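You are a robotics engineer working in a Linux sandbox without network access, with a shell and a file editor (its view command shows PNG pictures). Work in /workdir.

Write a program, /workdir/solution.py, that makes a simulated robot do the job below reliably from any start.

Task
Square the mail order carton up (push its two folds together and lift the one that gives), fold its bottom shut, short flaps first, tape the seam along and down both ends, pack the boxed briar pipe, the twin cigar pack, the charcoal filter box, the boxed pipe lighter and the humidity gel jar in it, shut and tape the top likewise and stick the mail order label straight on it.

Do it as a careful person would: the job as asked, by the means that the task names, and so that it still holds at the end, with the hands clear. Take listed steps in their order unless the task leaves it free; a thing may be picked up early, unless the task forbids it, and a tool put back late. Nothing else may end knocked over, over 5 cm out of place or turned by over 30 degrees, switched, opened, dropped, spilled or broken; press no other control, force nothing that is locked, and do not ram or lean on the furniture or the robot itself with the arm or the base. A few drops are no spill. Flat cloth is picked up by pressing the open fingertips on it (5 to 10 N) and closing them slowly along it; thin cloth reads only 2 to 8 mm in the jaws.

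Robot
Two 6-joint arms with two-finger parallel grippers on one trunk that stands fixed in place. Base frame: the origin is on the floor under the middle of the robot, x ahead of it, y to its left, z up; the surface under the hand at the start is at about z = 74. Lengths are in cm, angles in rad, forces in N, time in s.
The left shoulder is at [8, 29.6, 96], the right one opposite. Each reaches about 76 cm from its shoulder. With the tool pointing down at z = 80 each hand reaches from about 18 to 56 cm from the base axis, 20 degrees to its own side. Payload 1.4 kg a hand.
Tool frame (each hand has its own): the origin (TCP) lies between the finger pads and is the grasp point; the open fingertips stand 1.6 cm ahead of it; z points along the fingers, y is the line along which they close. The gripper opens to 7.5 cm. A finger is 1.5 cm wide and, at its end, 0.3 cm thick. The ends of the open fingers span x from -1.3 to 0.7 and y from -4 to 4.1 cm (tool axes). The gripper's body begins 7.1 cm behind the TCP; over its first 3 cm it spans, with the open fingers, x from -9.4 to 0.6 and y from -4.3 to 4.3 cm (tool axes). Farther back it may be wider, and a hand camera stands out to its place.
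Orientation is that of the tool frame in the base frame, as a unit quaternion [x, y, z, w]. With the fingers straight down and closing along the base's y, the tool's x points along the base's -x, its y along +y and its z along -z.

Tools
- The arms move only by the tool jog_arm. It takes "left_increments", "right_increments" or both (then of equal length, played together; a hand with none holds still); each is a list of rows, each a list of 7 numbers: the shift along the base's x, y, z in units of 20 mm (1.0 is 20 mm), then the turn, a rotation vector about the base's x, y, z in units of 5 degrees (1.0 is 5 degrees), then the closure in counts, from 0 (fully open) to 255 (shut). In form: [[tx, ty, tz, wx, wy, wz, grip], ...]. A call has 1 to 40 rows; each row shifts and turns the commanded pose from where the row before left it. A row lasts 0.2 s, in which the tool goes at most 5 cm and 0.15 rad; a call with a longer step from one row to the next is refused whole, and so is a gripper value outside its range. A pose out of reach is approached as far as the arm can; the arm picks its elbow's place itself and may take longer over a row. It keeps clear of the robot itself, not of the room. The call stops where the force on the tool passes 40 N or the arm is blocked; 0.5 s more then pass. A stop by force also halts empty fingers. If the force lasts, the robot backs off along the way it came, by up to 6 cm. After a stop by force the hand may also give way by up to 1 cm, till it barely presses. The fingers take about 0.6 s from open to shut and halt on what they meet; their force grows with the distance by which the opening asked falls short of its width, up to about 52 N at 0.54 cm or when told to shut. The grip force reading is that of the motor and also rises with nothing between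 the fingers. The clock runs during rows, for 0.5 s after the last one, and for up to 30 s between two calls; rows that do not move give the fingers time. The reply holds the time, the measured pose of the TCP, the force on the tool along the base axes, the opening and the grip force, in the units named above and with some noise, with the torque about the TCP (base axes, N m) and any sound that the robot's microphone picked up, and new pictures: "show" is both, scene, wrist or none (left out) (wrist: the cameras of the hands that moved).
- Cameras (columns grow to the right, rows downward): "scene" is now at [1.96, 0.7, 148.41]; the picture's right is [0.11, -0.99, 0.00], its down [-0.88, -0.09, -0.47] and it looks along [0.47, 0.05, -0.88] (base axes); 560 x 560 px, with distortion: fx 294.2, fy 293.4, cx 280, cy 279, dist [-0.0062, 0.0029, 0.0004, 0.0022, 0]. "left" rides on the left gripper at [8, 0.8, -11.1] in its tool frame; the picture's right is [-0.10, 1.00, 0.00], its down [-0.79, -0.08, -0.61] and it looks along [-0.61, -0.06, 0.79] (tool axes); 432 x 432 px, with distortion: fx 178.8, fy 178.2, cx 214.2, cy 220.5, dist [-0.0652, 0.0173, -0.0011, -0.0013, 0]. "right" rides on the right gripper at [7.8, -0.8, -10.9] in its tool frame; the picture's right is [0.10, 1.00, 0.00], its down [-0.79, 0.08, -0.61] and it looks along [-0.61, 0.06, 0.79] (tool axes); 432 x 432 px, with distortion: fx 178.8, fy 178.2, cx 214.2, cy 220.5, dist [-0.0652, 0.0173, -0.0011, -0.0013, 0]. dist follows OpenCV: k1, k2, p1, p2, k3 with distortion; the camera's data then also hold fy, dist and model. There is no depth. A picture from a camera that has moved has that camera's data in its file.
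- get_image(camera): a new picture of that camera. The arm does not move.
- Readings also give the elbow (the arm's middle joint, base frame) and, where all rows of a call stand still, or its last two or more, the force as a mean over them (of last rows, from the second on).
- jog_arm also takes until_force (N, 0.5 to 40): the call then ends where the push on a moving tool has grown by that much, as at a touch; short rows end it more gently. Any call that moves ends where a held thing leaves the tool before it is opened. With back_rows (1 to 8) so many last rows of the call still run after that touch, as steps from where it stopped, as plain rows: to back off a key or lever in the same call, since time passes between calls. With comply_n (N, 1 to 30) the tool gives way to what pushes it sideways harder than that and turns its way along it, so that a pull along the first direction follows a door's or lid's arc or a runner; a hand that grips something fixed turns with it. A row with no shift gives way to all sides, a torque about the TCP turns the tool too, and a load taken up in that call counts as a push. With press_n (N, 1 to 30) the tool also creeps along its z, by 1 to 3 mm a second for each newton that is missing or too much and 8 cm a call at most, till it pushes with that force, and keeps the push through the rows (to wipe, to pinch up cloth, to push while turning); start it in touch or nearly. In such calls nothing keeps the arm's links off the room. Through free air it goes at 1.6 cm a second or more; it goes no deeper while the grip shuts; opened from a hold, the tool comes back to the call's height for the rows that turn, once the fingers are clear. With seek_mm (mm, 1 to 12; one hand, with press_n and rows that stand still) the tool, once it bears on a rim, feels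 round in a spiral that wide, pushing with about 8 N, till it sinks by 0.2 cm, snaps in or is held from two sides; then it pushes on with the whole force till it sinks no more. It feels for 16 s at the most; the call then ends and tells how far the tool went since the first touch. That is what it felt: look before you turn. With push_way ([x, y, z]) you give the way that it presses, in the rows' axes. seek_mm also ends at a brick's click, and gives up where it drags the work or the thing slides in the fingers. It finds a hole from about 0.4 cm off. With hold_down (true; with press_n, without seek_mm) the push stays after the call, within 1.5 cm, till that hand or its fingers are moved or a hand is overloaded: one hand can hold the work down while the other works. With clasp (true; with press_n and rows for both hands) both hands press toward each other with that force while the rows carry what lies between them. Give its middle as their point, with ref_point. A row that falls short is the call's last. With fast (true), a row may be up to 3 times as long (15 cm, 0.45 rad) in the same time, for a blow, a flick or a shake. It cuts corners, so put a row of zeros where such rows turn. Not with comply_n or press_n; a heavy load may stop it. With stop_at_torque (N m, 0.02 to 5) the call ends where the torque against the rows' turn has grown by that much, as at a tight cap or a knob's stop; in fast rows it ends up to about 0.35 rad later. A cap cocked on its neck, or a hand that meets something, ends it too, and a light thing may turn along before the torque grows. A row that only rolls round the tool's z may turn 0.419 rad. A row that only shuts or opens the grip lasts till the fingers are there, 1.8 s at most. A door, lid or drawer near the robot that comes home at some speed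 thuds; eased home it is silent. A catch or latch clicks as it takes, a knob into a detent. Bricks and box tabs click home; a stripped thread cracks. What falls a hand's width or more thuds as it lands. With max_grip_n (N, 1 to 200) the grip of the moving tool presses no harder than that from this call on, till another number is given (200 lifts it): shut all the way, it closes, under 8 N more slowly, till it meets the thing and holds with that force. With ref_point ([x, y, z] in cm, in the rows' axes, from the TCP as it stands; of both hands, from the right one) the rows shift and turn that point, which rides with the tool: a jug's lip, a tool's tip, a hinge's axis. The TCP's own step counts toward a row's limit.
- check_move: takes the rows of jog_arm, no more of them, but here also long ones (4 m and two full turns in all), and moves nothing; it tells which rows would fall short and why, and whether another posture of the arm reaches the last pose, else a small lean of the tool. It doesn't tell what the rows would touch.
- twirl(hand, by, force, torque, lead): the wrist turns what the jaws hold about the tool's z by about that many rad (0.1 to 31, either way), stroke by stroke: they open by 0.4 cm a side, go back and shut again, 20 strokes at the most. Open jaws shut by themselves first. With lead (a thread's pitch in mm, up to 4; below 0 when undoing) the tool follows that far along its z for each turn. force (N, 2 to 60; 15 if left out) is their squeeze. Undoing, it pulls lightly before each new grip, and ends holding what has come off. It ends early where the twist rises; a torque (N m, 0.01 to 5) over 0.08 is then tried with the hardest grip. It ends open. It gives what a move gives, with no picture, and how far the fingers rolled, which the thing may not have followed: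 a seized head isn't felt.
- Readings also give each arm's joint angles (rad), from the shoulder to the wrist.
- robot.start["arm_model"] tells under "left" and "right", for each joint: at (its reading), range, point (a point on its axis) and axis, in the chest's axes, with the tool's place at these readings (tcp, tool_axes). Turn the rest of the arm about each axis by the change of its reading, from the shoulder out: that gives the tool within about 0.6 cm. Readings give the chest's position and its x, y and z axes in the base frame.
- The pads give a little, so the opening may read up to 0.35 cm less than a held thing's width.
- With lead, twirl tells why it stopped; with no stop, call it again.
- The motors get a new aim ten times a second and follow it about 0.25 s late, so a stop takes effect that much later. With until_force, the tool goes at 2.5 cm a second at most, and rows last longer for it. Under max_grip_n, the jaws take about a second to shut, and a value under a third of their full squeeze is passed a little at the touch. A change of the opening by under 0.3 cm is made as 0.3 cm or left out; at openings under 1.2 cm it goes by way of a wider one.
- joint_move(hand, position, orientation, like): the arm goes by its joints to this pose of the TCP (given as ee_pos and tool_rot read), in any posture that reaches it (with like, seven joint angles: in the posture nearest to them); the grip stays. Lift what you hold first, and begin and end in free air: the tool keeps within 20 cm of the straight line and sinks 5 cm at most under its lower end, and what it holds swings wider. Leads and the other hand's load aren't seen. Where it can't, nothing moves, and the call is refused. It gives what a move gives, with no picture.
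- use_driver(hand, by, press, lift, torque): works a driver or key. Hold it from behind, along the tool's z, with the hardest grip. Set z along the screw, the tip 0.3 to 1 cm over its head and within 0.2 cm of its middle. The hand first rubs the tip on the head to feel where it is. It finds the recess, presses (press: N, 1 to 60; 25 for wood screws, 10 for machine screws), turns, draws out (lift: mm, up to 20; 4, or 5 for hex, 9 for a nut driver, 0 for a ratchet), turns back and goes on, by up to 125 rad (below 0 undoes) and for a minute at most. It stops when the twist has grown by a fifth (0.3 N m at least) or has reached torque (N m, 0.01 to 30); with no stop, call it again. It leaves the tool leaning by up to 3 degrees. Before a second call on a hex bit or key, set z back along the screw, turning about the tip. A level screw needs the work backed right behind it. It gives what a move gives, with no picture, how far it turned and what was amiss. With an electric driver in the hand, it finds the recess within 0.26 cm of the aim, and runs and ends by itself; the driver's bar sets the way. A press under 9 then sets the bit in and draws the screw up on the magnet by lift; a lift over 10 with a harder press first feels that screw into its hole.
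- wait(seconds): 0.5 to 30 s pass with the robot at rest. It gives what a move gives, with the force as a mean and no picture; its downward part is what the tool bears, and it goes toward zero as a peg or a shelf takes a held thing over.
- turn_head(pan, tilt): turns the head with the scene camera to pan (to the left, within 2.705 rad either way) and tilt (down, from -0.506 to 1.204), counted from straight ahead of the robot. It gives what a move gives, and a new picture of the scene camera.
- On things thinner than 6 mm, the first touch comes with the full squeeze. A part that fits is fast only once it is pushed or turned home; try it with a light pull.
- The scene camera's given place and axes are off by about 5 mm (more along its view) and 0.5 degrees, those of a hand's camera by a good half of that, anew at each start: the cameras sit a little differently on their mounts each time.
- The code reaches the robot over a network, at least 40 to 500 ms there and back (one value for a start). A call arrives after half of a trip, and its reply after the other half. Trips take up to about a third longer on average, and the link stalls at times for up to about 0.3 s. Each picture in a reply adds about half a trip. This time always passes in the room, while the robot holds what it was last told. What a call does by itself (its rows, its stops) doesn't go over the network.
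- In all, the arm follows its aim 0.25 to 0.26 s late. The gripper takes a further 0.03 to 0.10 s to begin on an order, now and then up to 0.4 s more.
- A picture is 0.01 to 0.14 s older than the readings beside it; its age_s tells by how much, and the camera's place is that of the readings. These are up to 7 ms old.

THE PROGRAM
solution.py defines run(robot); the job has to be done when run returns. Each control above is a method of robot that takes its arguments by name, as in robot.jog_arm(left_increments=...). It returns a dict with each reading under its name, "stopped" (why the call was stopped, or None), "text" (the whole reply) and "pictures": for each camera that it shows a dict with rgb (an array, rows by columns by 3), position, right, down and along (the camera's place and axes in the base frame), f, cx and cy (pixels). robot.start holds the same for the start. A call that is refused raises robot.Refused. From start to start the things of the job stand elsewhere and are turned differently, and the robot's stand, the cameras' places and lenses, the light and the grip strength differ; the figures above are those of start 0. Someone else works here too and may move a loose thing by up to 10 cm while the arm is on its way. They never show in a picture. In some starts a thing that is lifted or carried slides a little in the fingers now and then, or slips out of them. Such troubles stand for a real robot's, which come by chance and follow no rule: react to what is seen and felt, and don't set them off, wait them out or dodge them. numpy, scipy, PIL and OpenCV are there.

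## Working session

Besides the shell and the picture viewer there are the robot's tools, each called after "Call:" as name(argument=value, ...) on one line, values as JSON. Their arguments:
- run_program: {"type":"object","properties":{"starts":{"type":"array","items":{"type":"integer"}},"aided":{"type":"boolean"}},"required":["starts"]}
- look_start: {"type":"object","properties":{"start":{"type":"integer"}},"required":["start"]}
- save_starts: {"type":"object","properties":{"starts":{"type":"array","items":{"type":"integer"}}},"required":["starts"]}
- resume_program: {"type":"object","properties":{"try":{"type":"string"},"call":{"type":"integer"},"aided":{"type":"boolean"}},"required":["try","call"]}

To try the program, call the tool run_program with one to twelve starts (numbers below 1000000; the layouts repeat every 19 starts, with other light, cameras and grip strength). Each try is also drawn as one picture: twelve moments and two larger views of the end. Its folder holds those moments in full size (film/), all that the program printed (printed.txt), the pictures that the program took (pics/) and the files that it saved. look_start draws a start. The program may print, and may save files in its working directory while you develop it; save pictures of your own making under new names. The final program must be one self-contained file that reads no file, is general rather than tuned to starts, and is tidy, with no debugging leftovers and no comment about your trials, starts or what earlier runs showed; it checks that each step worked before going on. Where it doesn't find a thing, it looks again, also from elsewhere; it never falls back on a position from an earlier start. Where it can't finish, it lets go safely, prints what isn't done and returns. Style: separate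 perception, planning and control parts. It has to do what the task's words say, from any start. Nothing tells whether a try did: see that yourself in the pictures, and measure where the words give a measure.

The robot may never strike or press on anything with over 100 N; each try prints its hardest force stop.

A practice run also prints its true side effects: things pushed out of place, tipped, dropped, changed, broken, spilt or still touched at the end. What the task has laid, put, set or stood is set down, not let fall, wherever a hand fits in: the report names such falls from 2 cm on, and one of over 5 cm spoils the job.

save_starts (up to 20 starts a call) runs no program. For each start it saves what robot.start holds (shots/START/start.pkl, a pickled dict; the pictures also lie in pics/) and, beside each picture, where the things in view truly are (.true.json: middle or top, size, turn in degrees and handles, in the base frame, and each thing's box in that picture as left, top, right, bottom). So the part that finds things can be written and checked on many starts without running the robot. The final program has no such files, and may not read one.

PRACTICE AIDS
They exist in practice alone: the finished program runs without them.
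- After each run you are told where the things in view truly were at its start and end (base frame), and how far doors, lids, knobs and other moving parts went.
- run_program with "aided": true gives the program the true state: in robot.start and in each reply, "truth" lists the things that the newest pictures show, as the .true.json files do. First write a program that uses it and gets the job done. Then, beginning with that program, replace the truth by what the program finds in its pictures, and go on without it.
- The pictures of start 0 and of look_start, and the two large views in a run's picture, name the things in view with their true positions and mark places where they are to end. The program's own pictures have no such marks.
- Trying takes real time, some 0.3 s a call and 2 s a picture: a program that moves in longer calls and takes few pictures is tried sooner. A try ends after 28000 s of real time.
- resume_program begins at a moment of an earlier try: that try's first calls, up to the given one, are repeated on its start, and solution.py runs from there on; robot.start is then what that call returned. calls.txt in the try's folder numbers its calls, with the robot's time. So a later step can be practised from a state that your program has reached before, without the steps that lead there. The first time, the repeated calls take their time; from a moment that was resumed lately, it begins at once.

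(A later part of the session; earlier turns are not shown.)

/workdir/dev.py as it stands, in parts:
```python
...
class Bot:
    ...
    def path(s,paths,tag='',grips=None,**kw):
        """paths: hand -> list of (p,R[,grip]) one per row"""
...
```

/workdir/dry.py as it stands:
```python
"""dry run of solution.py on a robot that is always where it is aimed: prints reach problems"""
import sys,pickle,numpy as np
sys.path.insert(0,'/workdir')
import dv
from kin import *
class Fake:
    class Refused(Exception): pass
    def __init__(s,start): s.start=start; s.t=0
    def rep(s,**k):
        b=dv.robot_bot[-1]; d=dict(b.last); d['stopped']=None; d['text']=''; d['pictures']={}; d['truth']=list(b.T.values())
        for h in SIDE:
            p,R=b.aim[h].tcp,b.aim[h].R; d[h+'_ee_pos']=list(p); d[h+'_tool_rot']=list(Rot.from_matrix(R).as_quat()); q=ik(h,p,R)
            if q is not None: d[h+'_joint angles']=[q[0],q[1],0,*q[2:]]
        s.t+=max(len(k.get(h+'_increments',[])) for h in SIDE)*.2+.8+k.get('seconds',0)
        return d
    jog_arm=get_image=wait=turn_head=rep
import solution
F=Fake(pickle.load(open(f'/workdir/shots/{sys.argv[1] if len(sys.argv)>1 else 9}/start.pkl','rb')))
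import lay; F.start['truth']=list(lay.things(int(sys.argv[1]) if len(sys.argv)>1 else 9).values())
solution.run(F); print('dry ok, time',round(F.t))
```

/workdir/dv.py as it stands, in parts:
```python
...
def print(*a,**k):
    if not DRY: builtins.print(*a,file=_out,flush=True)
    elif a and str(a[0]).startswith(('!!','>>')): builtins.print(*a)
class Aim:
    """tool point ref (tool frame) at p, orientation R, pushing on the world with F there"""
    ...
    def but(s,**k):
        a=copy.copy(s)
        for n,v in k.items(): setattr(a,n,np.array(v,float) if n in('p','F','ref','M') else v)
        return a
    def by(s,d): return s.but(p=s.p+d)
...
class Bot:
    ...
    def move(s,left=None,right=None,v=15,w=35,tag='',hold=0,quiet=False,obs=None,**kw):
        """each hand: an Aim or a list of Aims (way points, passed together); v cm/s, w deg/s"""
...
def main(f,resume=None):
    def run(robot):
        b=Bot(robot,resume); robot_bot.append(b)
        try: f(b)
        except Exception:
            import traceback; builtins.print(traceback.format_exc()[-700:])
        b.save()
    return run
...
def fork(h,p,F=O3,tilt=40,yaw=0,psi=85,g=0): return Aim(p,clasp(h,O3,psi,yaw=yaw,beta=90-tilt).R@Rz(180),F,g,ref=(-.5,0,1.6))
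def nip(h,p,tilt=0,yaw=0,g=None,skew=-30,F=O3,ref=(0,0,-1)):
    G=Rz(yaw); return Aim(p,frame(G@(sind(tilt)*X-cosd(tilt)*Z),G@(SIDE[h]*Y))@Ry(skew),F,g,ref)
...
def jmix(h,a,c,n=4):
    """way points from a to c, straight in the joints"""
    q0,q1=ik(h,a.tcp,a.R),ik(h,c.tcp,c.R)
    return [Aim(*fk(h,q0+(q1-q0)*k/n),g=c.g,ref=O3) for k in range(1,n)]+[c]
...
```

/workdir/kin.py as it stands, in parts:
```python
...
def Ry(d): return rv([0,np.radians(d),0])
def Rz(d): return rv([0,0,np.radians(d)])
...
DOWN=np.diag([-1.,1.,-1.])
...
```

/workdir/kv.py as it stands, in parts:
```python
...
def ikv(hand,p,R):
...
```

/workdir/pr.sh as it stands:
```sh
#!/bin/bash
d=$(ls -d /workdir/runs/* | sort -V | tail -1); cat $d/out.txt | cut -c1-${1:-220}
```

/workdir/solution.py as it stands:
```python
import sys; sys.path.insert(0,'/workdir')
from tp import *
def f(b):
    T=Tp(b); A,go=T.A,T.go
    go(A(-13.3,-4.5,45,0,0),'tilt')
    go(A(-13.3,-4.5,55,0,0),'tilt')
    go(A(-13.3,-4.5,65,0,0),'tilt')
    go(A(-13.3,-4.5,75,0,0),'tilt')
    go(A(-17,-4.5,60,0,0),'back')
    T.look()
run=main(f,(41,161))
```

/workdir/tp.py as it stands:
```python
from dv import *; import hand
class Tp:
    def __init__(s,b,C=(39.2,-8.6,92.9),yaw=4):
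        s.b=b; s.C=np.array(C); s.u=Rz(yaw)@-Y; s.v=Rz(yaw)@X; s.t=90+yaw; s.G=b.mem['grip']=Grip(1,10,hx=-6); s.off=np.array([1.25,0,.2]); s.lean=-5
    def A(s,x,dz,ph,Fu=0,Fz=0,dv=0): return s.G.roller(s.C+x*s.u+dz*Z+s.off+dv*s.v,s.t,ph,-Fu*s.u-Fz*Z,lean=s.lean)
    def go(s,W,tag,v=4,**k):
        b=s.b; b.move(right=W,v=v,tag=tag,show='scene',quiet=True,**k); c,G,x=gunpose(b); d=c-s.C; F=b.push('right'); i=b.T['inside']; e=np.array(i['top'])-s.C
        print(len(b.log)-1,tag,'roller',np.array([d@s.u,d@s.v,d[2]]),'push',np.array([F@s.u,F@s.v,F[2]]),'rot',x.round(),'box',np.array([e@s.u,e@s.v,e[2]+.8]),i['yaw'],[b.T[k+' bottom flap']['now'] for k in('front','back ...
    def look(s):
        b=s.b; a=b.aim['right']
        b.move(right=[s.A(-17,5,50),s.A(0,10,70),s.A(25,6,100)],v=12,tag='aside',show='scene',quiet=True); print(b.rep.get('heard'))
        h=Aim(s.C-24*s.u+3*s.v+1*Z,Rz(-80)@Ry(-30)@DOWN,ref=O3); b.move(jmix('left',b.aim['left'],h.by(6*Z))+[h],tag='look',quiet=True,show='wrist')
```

View /workdir/v/a.png

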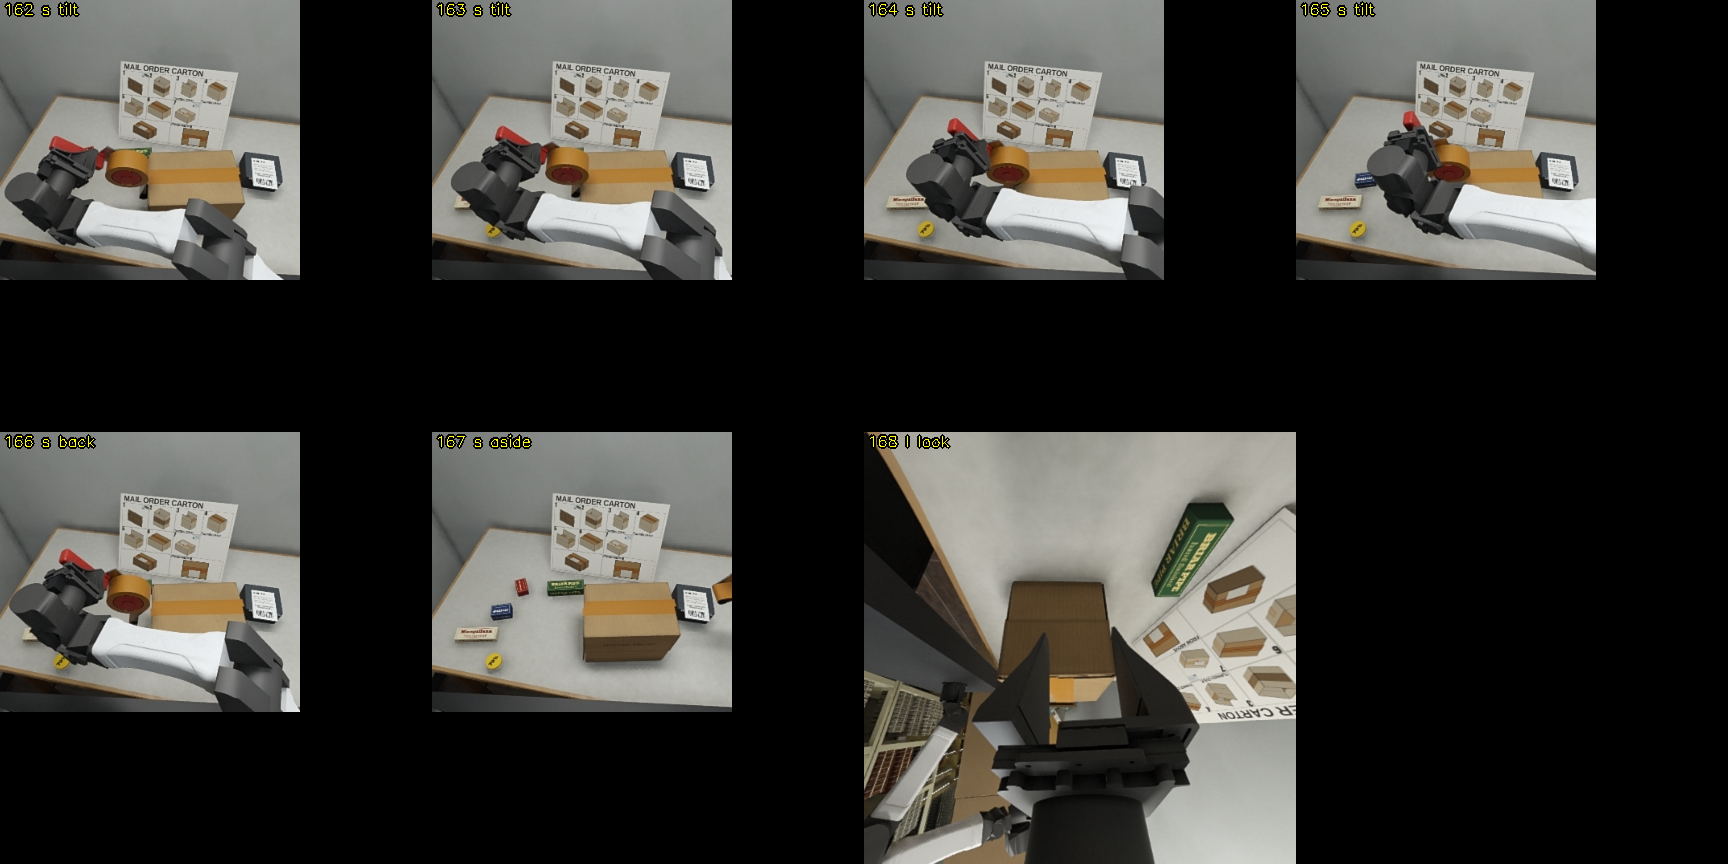

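```bash
cd /workdir && cat runs/037_start9/solution.py runs/036_start9/solution.py; cat s3.py
```

```text
import sys; sys.path.insert(0,'/workdir')
from dv import *; import hand
def f(b):
    C=np.array([39.2,-8.6,92.9]); yaw=4; u=Rz(yaw)@-Y; v=Rz(yaw)@X; t=90+yaw
    Fl=b.mem['grip']=Grip(1,10,hx=-6); off=np.array([1.25,0,.2])
    def A(s,dz,ph,F=O3): return Fl.roller(C+s*u+dz*Z+off,t,ph,F,lean=-5.6)
    def go(W,tag,v_=4):
        b.move(right=W,v=v_,tag=tag,show='scene'); c,G,x=gunpose(b); d=c-C
        print('   roller u,v,z',np.array([d@u,d@v,d[2]]),'rot',x,tapes(b),[l for l in b.rep['text'].split('\n') if 'sound' in l or 'hear' in l]); b.angles()
    go(A(16,-5,110),'near',8)
    go([A(13.9,-5,110),A(13.9,-5,110,-6*u)],'wall')
    go(A(13.9,-2.5,110,-6*u),'up')
    go(A(13.9,0,105,-6*u),'up')
    go([A(13.5,.9,100,-4*u-4*Z),A(12.5,1.2,95,-7*Z)],'edge')
    go(A(8,1.2,90,-7*Z),'top')
    go(A(4,1.2,90,-7*Z),'top')
    go(A(4,5,100),'lift')
run=main(f,(36,134))
import sys; sys.path.insert(0,'/workdir')
from dv import *; import hand
def f(b):
    C=np.array([39.0,-7.6,92.7]); yaw=5.5; u=Rz(yaw)@-Y; v=Rz(yaw)@X
    def far(al,g=None,D=0,out=0,up=0):
        return Aim(arc(C+8.5*v+11.2*u+.2*Z,-v,al,6.5),clasp('right',O3,90-al,yaw=4,beta=25).R,-D*Z,g,ref=O3).by(out*u+up*Z)
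    b.move(right=[far(64),far(60,180)],hold=3,v=5,tag='open')
    b.move(right=[far(60,out=4),far(50,out=5,up=3)],v=8,tag='out',show='scene'); b.angles(); b.show('left')
    a=b.aim['left'].at(TIP); b.move(a.but(p=C-6*u+.5*Z,F=-22*Z,M=O3),v=4,tag='press',show='scene'); b.angles()
    N=Grip(0,30); Fl=Grip(1,10,hx=-6)
    c,gy=np.array([32,-47.]),2
    a=b.aim['right'].by(6*u-4*X)
    b.move(right=[a,*jmix('right',a,N.lying(c,gy,0,up=10))],tag='over',show='scene'); gun(b)
    b.move(right=N.lying(c,gy),v=8,tag='down',show='wrist')
    b.move(right=N.lying(c,gy,255),hold=5,tag='shut'); b.load['right']=N.load
    c2,gy2=np.array([31,-49.]),28
    b.move(right=[N.lying(c,gy,up=1.5),N.lying(c2,gy2,up=1.5),N.lying(c2,gy2)],v=6,tag='turn'); b.load['right']=None
    b.move(right=N.lying(c2,gy2),quiet=True); b.move(right=N.lying(c2,gy2,0),hold=3,quiet=True)
    a=N.lying(c2,gy2,up=9); b.move(right=a,tag='up',show='scene')
    if not DRY: c2,gy2=gun(b)
    b.move(right=jmix('right',a,Fl.lying(c2,gy2,0,up=9),6),tag='flip',show='both')
    b.move(right=Fl.lying(c2,gy2),v=8,tag='down',show='wrist')
    b.move(right=Fl.lying(c2,gy2,255),hold=5,tag='shut'); b.load['right']=Fl.load
    a=Fl.lying(c2,gy2,up=12); b.move(right=a,v=8,tag='lift',show='both'); gun(b)
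    t=90+yaw
    b.move(right=jmix('right',a,Fl.roller(C+20*u-2*Z,t,105),6),tag='ready',show='both'); gun(b); b.angles()
    if DRY:
        for s,dz,ph in((13.7,-5.5,105),(13.7,0,105),(12,1.6,85),(0,1.6,60),(-12,1.6,40),(-13.7,-6,35),(-13.7,-6,55)):
            a=Fl.roller(C+s*u+dz*Z,t,ph); print('>>',s,ph,round(margin('right',a.tcp,a.R),2),a.tcp,ik('right',a.tcp,a.R))
run=main(f,(35,119))
from kv import *
Z=np.array([0,0,1.]); ROLLER=np.array([14.15,-5.1,0])
def gunR(t,phi):
    T=Rz(t)@[1,0,0]; c,s=np.cos(np.radians(phi)),np.sin(np.radians(phi))
    Xg=-(c*T+s*Z); Yg=-s*T+c*Z
    return np.c_[Xg,Yg,np.cross(Xg,Yg)]
xs=np.arange(26,58,2.); ys=np.arange(-30,12,2.); G=np.stack(np.meshgrid(xs,ys,indexing='ij'),-1); G=np.concatenate([G,0*G[...,:1]],-1)
def ok(flip,tau,hx,t,PA=105,PB=35):
    Rg=Ry(-tau)@DOWN@Rz(180*flip); pg=np.array([hx,-1.7,-.5]); T=Rz(t)@[1,0,0]; m=9
    for top in(85,93.4):
        for s,dz,ph in((-13.7,-5.5,PA),(-13.7,0,PA),(-12,1.2,85),(0,1.2,60),(12,1.2,PB+5),(13.7,0,PB),(13.7,-6,PB),(13.7,-6,PB+20)):
            R=gunR(t,ph); m=np.minimum(m,ikv('right',G+s*T+(top+dz)*Z+R@(pg-ROLLER),R@Rg)[1])
    return m
if __name__=='__main__':
  for flip in(0,1):
    for tau in(-20,0,20,35,50):
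        out=[]
        for t in range(0,360,15):
            m=ok(flip,tau,-6,t); n=(m>.12).sum()
            if n>2: c=G[m>.12].mean(0); out.append(f"t{t}:{n}({c[0]:.0f},{c[1]:.0f})")
        print(flip,tau,*out)
```

```bash
cd /workdir && cat > solution.py <<'EOF'
import sys; sys.path.insert(0,'/workdir')
from tp import *
def f(b):
    T=Tp(b,C=(39.5,-10.1,92.9)); A,go=T.A,T.go; C,u,v=T.C,T.u,T.v
    p=fork('left',C-8*u+.3*Z,tilt=35,yaw=4,g=80)
    p=nip('left',C-8*u+.3*Z,yaw=4,skew=-35,g=80,ref=TIP)
    b.move(jmix('left',b.aim['left'],p.by(6*Z),6)+[p,p.but(F=-15*Z)],tag='press',show='scene')
    D=4
    go(A(18,-5,80,dv=D),'near',8)
    go([A(13.9,-5,80,dv=D),A(13.9,-5,80,7,dv=D)],'wall')
    go(A(13.9,-2.5,80,7,dv=D),'up')
    go(A(13.9,-.5,80,6,dv=D),'up')
    go([A(13.9,1.5,80,2,dv=D),A(12,1.6,80,1,dv=D),A(11.5,1.2,80,0,8,dv=D)],'edge')
    go(A(6,1.2,90,0,8,dv=D),'top')
    go(A(6,1.2,120,0,3,dv=D),'tilt')
    go(A(6,1.2,140,0,3,dv=D),'tilt')
    go(A(6,1.2,155,0,3,dv=D),'tilt')
    go([A(10,6,130),A(28,8,100)],'aside',10)
    b.move([p,p.by(5*Z)],tag='up',quiet=True)
run=main(f,(42,168))
EOF
python3 dry.py
```

```text
dry ok, time 34
```

Call:
resume_program(try="runs/042_start9", call=168, aided=true)

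```text
start 9: the program ran to its end; ended at 619 s after 12 calls; force stops 0; side effects: wc gun is still touched; picture: runs/043_start9/film.png
truly, at the start (base frame, cm): mail order carton middle [37.0, 3.4, 74.2], turned -98.0 degrees; boxed briar pipe middle [58.5, 10.2, 75.9], turned -84.0 degrees; mail order carton inside top [32.6, 4.0, 82.8], turned -98.0 degrees; twin cigar pack middle [38.0, 39.1, 75.3], turned -84.0 degrees; charcoal filter box middle [46.7, 32.5, 75.7], turned 101.0 degrees; boxed pipe lighter middle [58.4, 27.5, 75.4], turned 21.0 degrees; humidity gel jar middle [27.9, 29.9, 75.9], turned -30.0 degrees; mail order label middle [48.9, -35.1, 81.5], turned -98.0 degrees; red tape gun middle [32.0, -47.0, 76.9], turned 2.0 degrees; label feeder middle [51.5, -35.4, 77.7], turned -98.0 degrees; mail order carton right wall middle [34.2, -17.4, 74.5], turned to 2.0 degrees (shut 90.0, open 0.0); mail order carton right bottom flap middle [25.2, -16.2, 74.5], turned to -0.0 degrees (shut 90.0, open 0.0); mail order carton back wall middle [34.7, -13.4, 75.2], turned to 178.0 degrees (shut 90.0, open 0.0); mail order carton back bottom flap middle [25.4, -12.1, 75.2], turned to 0.0 degrees (shut 90.0, open 0.0); mail order carton back top flap middle [44.0, -14.7, 75.2], turned to 0.0 degrees (shut 90.0, open 0.0)
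truly, at the end (base frame, cm): mail order carton middle [31.1, -10.7, 87.6], turned -86.0 degrees; boxed briar pipe middle [58.5, 10.2, 75.9], turned -84.0 degrees; mail order carton inside top [39.7, -10.1, 92.1], turned -86.0 degrees; twin cigar pack middle [37.5, 38.9, 75.3], turned -86.0 degrees; charcoal filter box middle [46.7, 32.5, 75.7], turned 101.0 degrees; boxed pipe lighter middle [58.4, 27.5, 75.4], turned 21.0 degrees; humidity gel jar middle [27.9, 29.9, 75.9], turned -30.0 degrees; mail order label middle [48.9, -35.1, 81.5], turned -98.0 degrees; mail order carton left bottom flap middle [39.0, -2.0, 92.3], turned to 90.0 degrees (shut 90.0, open 0.0); red tape gun middle [42.0, -45.3, 113.5], turned 91.0 degrees; mail order carton left wall middle [38.9, 2.3, 87.6], turned to 87.7 degrees (shut 90.0, open 0.0); mail order carton front bottom flap middle [35.4, -10.4, 92.7], turned to 90.3 degrees (shut 90.0, open 0.0); mail order carton back bottom flap middle [44.1, -10.4, 92.7], turned to 90.3 degrees (shut 90.0, open 0.0); mail order carton back wall middle [48.4, -10.1, 87.6], turned to 92.3 degrees (shut 90.0, open 0.0); mail order carton right bottom flap middle [40.5, -18.7, 92.3], turned to 90.6 degrees (shut 90.0, open 0.0); mail order carton left top flap middle [38.9, 2.3, 78.7], turned to -1.0 degrees (shut 90.0, open 0.0)
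truly, parts that move: mail order carton right wall turns from 90 (shut) to 0 (open) degrees: 2 at the start, 2 to 87.7 on the way, 87.7 at the end; mail order carton right bottom flap turns from 90 (shut) to 0 (open) degrees: -0 at the start, -0 to 90.6 on the way, 90.6 at the end; mail order carton back wall turns from 90 (shut) to 0 (open) degrees: 178 at the start, 92.3 to 178 on the way, 92.3 at the end; mail order carton back bottom flap turns from 90 (shut) to 0 (open) degrees: 0 at the start, 0 to 90.3 on the way, 90.3 at the end; mail order carton back top flap turns from 90 (shut) to 0 (open) degrees: 0 at the start, 0 to 0.1 on the way, 0.1 at the end; mail order carton left bottom flap turns from 90 (shut) to 0 (open) degrees: 90 at the start, 90 to 90 on the way, 90 at the end; mail order carton front bottom flap turns from 90 (shut) to 0 (open) degrees: 90.3 at the start, 90.3 to 90.3 on the way, 90.3 at the end; mail order carton front top flap turns from 90 (shut) to 0 (open) degrees: 1.6 at the start, 1.3 to 1.6 on the way, 1.3 at the end
```

```bash
cd /workdir && ./pr.sh 200; python3 mont.py last scene 4 1.4 170,130,450,360 -11:
```

```text
#169 press    t=589 l [38.8 -2.  93.3] err [-0.2  0.2  0.1] r [ 1. -1. -0.] push [  0.  -1. -15.] w 5.15 
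170 near roller [17.8  3.8 -4.8] push [ 0.3  2.7 -2.5] rot [ 0.  4. -3.] box [ 0.   0.2 -0. ] -86.0 [90.3, 90.3] None None
171 wall roller [14.4  3.3 -5.5] push [-6.6  0.3 -0.2] rot [-2.  5. -2.] box [ 0.   0.2 -0. ] -86.0 [90.3, 90.3] None None
172 up roller [14.2  2.9 -4. ] push [-6.6 -2.1  2.8] rot [-2.  4. -3.] box [-0.1  0.2  0.1] -86.0 [90.3, 90.3] None None
173 up roller [14.2  2.9 -2.1] push [-5.6 -1.9  2.5] rot [-2.  4. -4.] box [-0.2  0.2  0.1] -86.0 [90.3, 90.3] None None
174 edge roller [11.5  3.5  1.2] push [ 0.4  2.4 -9.6] rot [-1.  3. -3.] box [ 0.   0.2 -0. ] -86.0 [90.3, 90.3] None None
175 top roller [8.3 3.7 1.2] push [ -1.4   2.6 -10.3] rot [-1.  3. -3.] box [ 0.   0.2 -0. ] -86.0 [90.3, 90.3] None None
176 tilt roller [6.2 4.5 1.2] push [-0.1 -0.  -2.6] rot [ 0.  4. -1.] box [ 0.   0.2 -0. ] -86.0 [90.3, 90.3] None None
177 tilt roller [6.7 5.9 1.5] push [ 0.3 -1.  -1.2] rot [ 2.  3. -1.] box [ 0.   0.2 -0. ] -86.0 [90.3, 90.3] None None
178 tilt roller [8.1 7.8 2.6] push [-2.4 -0.3 -3.1] rot [ 2.  3. -1.] box [ 0.   0.2 -0. ] -86.0 [90.3, 90.3] None None
179 aside roller [27.2  0.3  7.9] push [ 0.1 -1.1  1.4] rot [ 3.  5. -1.] box [ 0.   0.2 -0. ] -86.0 [90.3, 90.3] None None
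(966, 1568, 3)
```

View /workdir/v/a.png

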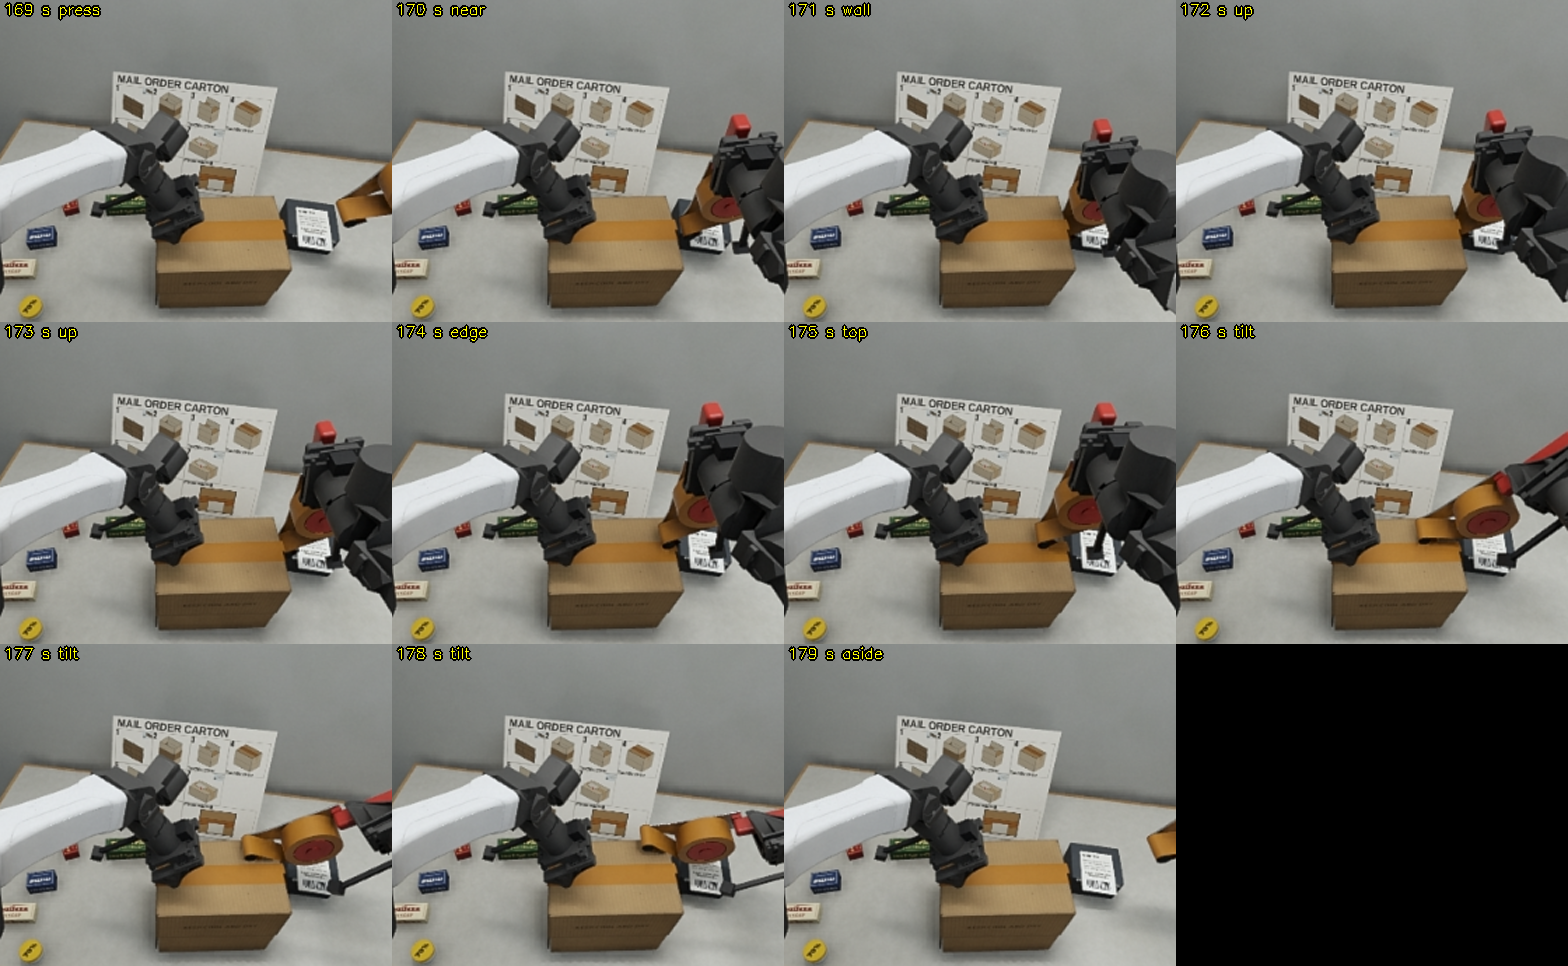

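```bash
cd /workdir && cat > solution.py <<'EOF'
import sys; sys.path.insert(0,'/workdir')
from tp import *
def f(b):
    T=Tp(b,C=(39.2,-8.6,92.9)); A,go=T.A,T.go; C,u,v=T.C,T.u,T.v
    h=Aim((15,68,95),Rz(70)@Ry(-20)@DOWN,ref=O3); b.move(jmix('left',b.aim['left'],h),tag='away',quiet=True)
    go([A(-14.5,3,45),A(-2,3,70,dv=3)],'back',8)
    for D in(3,2.3,1.7):
        go([A(-2,3,70,dv=D),A(-2,1.2,70,dv=D),A(-2,1.2,70,0,9,dv=D)],'set%.1f'%D)
        go(A(-9.5,1.2,45,0.5,9,dv=D),'roll')
        go([A(-9.5,1.2,45,0,0,dv=D),A(-9.5,4,45,dv=D)],'lift')
run=main(f,(39,152))
EOF
python3 dry.py
```

```text
dry ok, time 48
```

Call:
resume_program(try="runs/039_start9", call=152, aided=true)

```text
start 9: the program ran to its end; ended at 598 s after 11 calls; force stops 0; side effects: wc gun is still touched; picture: runs/044_start9/film.png
truly, at the start (base frame, cm): mail order carton middle [37.0, 3.4, 74.2], turned -98.0 degrees; boxed briar pipe middle [58.5, 10.2, 75.9], turned -84.0 degrees; mail order carton inside top [32.6, 4.0, 82.8], turned -98.0 degrees; twin cigar pack middle [38.0, 39.1, 75.3], turned -84.0 degrees; charcoal filter box middle [46.7, 32.5, 75.7], turned 101.0 degrees; boxed pipe lighter middle [58.4, 27.5, 75.4], turned 21.0 degrees; humidity gel jar middle [27.9, 29.9, 75.9], turned -30.0 degrees; mail order label middle [48.9, -35.1, 81.5], turned -98.0 degrees; red tape gun middle [32.0, -47.0, 76.9], turned 2.0 degrees; label feeder middle [51.5, -35.4, 77.7], turned -98.0 degrees; mail order carton right wall middle [34.2, -17.4, 74.5], turned to 2.0 degrees (shut 90.0, open 0.0); mail order carton right bottom flap middle [25.2, -16.2, 74.5], turned to -0.0 degrees (shut 90.0, open 0.0); mail order carton back wall middle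 [34.7, -13.4, 75.2], turned to 178.0 degrees (shut 90.0, open 0.0); mail order carton back bottom flap middle [25.4, -12.1, 75.2], turned to 0.0 degrees (shut 90.0, open 0.0); mail order carton back top flap middle [44.0, -14.7, 75.2], turned to 0.0 degrees (shut 90.0, open 0.0)
truly, at the end (base frame, cm): mail order carton middle [30.8, -9.3, 87.6], turned -86.0 degrees; boxed briar pipe middle [58.5, 10.2, 75.9], turned -84.0 degrees; mail order carton inside top [39.4, -8.6, 92.1], turned -86.0 degrees; twin cigar pack middle [37.5, 38.9, 75.3], turned -86.0 degrees; boxed pipe lighter middle [58.4, 27.5, 75.4], turned 21.0 degrees; humidity gel jar middle [27.9, 29.9, 75.9], turned -30.0 degrees; mail order label middle [48.9, -35.1, 81.5], turned -98.0 degrees; red tape gun middle [38.9, 7.5, 110.1], turned -86.0 degrees; mail order carton left bottom flap middle [38.6, -0.6, 92.3], turned to 90.0 degrees (shut 90.0, open 0.0); mail order carton left wall middle [38.5, 3.7, 87.6], turned to 87.7 degrees (shut 90.0, open 0.0); mail order carton back bottom flap middle [43.8, -8.9, 92.7], turned to 90.3 degrees (shut 90.0, open 0.0); mail order carton front bottom flap middle [35.1, -9.0, 92.7], turned to 90.3 degrees (shut 90.0, open 0.0); mail order carton back wall middle [48.1, -8.6, 87.6], turned to 92.3 degrees (shut 90.0, open 0.0); mail order carton left top flap middle [38.5, 3.8, 78.7], turned to -1.0 degrees (shut 90.0, open 0.0); mail order carton right bottom flap middle [40.2, -17.3, 92.3], turned to 90.6 degrees (shut 90.0, open 0.0); mail order carton front top flap middle [30.9, -9.3, 78.3], turned to 1.6 degrees (shut 90.0, open 0.0)
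truly, parts that move: mail order carton right wall turns from 90 (shut) to 0 (open) degrees: 2 at the start, 2 to 2 on the way, 2 at the end; mail order carton right bottom flap turns from 90 (shut) to 0 (open) degrees: -0 at the start, -0 to 90.6 on the way, 90.6 at the end; mail order carton back wall turns from 90 (shut) to 0 (open) degrees: 178 at the start, 92.3 to 178 on the way, 92.3 at the end; mail order carton back bottom flap turns from 90 (shut) to 0 (open) degrees: 0 at the start, 0 to 90.3 on the way, 90.3 at the end; mail order carton back top flap turns from 90 (shut) to 0 (open) degrees: 0 at the start, 0 to 0 on the way, 0 at the end; mail order carton left bottom flap turns from 90 (shut) to 0 (open) degrees: 90 at the start, 90 to 90 on the way, 90 at the end; mail order carton left wall turns from 90 (shut) to 0 (open) degrees: 87.7 at the start, 87.7 to 87.7 on the way, 87.7 at the end; mail order carton front bottom flap turns from 90 (shut) to 0 (open) degrees: 90.3 at the start, 90.3 to 90.3 on the way, 90.3 at the end
```

```bash
cd /workdir && ./pr.sh 200; python3 mont.py last scene 3 2 160,150,400,340 -8,-7,-5,-4,-2,-1
```

```text
154 back roller [-1.7  2.9  3. ] push [-0.1 -0.1 -0.6] rot [-2.  2. -2.] box [ 0.   0.2 -0. ] -86.0 [90.3, 90.2] None None
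155 set3.0 roller [-1.6  2.6  1.2] push [ 0.3  1.2 -9. ] rot [-2.  2. -2.] box [ 0.   0.2 -0. ] -86.0 [90.3, 90.2] None None
156 roll roller [-8.   2.2  1.2] push [-1.5 -1.1 -7. ] rot [-2.  1. -5.] box [ 0.   0.2 -0. ] -86.0 [90.3, 90.3] None None
157 lift roller [-9.1  2.5  4.1] push [-0.1  0.1  0.6] rot [-2.  1. -4.] box [ 0.   0.2 -0. ] -86.0 [90.3, 90.3] None None
158 set2.3 roller [-1.9  2.3  1.2] push [ 0.2  0.1 -8.8] rot [-2.  2. -2.] box [ 0.   0.2 -0. ] -86.0 [90.3, 90.3] None None
159 roll roller [-8.4  1.5  1.1] push [-1.5 -0.5 -6.5] rot [-2.  1. -4.] box [ 0.   0.2 -0. ] -86.0 [90.3, 90.3] rip, rip, rip None
160 lift roller [-9.1  1.8  4.3] push [-0.3 -0.1  0.7] rot [-2.  1. -4.] box [ 0.   0.2 -0. ] -86.0 [90.3, 90.3] None None
161 set1.7 roller [-1.7  1.6  1.2] push [ 0.2  0.7 -8.8] rot [-1.  2. -3.] box [ 0.   0.2 -0. ] -86.0 [90.3, 90.3] snap, rip None
162 roll roller [-8.4  1.   1.1] push [-1.5 -0.8 -6.7] rot [-2.  1. -5.] box [ 0.   0.2 -0. ] -86.0 [90.3, 90.3] rip, rip, rip None
163 lift roller [-9.3  1.2  3.8] push [-0.1 -0.3  0.3] rot [-2.  1. -4.] box [ 0.   0.2 -0. ] -86.0 [90.3, 90.3] None None
(760, 1440, 3)
```

View /workdir/v/a.png

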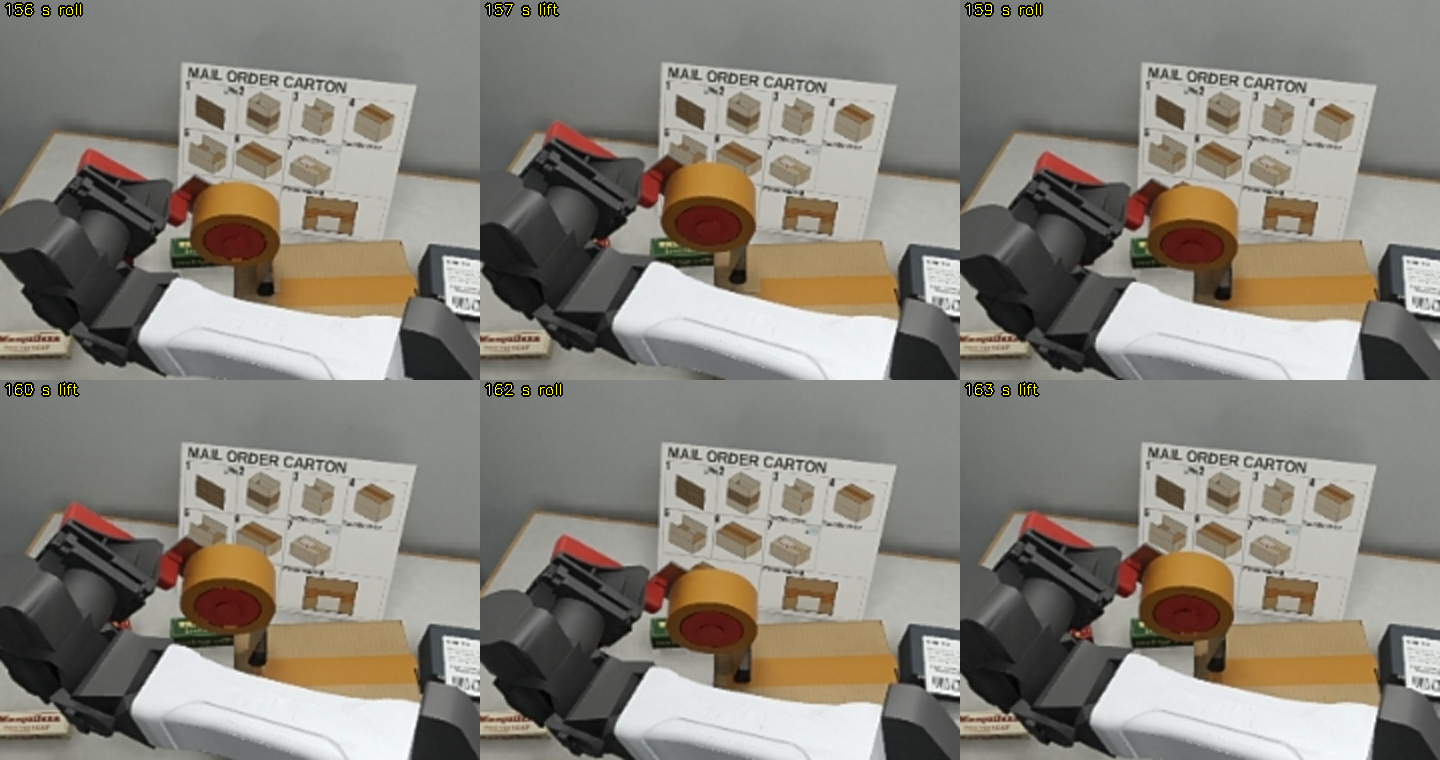

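```bash
cd /workdir
cat kv.py; cat > s4.py <<'EOF'
from kv import *
import sys
Z=np.array([0,0,1.]); ROLLER=np.array([14.15,-5.1,0])
def gunR(t,phi):
    T=Rz(t)@[1,0,0]; c,s=np.cos(np.radians(phi)),np.sin(np.radians(phi))
    Xg=-(c*T+s*Z); Yg=-s*T+c*Z
    return np.c_[Xg,Yg,np.cross(Xg,Yg)]
xs=np.arange(28,58,2.); ys=np.arange(-26,14,2.); G=np.stack(np.meshgrid(xs,ys,indexing='ij'),-1); G=np.concatenate([G,0*G[...,:1]],-1)
def ok(flip,tau,hx,t,PA=85,PB=42,tops=(85,93.4)):
    Rg=Ry(-tau)@DOWN@Rz(180*flip); pg=np.array([hx,-1.7,-.5]); T=Rz(t)@[1,0,0]; m=9
    for top in tops:
        for s,dz,ph in((-13.7,-6,PA),(-13.7,1.5,PA),(-11,1.2,PA-5),(0,1.2,55),(12,1.2,PB),(13.7,0,PB),(13.7,-6,PB),(13.7,-6,PB+25)):
            R=gunR(t,ph); m=np.minimum(m,ikv('right',G+s*T+(top+dz)*Z+R@(pg-ROLLER),R@Rg)[1])
    return m
if __name__=='__main__':
  for flip in(0,1):
    for tau in(-30,-15,0,15,30,45,60):
        out=[]
        for t in range(120,226,15):
            m=ok(flip,tau,-6,t); n=(m>.12).sum()
            if n>2: c=G[m>.12].mean(0); out.append(f"t{t}:{n}({c[0]:.0f},{c[1]:.0f})")
        print(flip,tau,*out)
EOF
python3 s4.py
```

```text
"""vectorised reach margin"""
import numpy as np
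from kin import *
def ikv(hand,p,R):
    s=SIDE[hand]; x,z=R[...,:,0],R[...,:,2]
    d=p-4.4*x-16.63*z-np.array([6,30*s,96]); az=np.arctan2(d[...,1],d[...,0]); c,sn=np.cos(az),np.sin(az)
    loc=lambda a:(c*a[...,0]+sn*a[...,1],-sn*a[...,0]+c*a[...,1],a[...,2]+0*c)
    zx,zy,zz=loc(z); xx,xy,xz=loc(x); yx,yy,yz=loc(R[...,:,1])
    q5=np.arccos(np.clip(-s*zy,-1,1)); pitch=np.arctan2(zx,zz)%(2*np.pi); pitch=np.where(pitch>1.6*np.pi,pitch-2*np.pi,pitch)
    r=np.hypot(d[...,0],d[...,1])-2-7.4*np.sin(pitch); h=d[...,2]-7.4*np.cos(pitch)
    L1,L2,off=26.4,np.hypot(6,24.5),np.arctan2(6,24.5); cc=(r*r+h*h-L1*L1-L2*L2)/(2*L1*L2); e=np.arccos(np.clip(cc,-1,1))
    q2=np.arctan2(r,h)-np.arctan2(L2*np.sin(e),L1+L2*np.cos(e)); q3=e+off
    ax,azz=np.cos(pitch),-np.sin(pitch)
    q6=s*np.arctan2(ax*yx+azz*yz,ax*xx+azz*xz)
    q=np.stack([-s*az,q2,q3,pitch-q2-q3,q5,q6],-1)
    m=np.minimum(q-Q_LO,Q_HI-q); m[...,2]=np.minimum(m[...,2],q3-.3)
    return q,np.where(np.abs(cc)>1,-1,m.min(-1))
if __name__=='__main__':
    rng=np.random.default_rng(0)
    for h in SIDE:
        q=rng.uniform([-1,0,.5,-1.4,.2,-2],[1,1.2,2.2,1.4,2.9,2]); p,R=fk(h,q); print(np.abs(ikv(h,p,R)[0]-q).max())
0 -30
0 -15
0 0
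0 15
0 30
0 45
0 60
1 -30
1 -15 t120:26(54,4) t135:32(51,8) t150:7(51,11)
1 0 t120:233(43,-7) t135:206(42,-1) t150:130(41,3) t165:45(37,8)
1 15 t120:222(42,-12) t135:269(41,-7) t150:169(38,-3) t165:80(34,2) t180:22(31,7)
1 30 t120:117(43,-16) t135:150(38,-11) t150:122(34,-5) t165:58(31,-2) t180:9(28,-2)
1 45 t120:9(41,-22) t135:13(38,-14) t150:13(33,-6)
1 60
```

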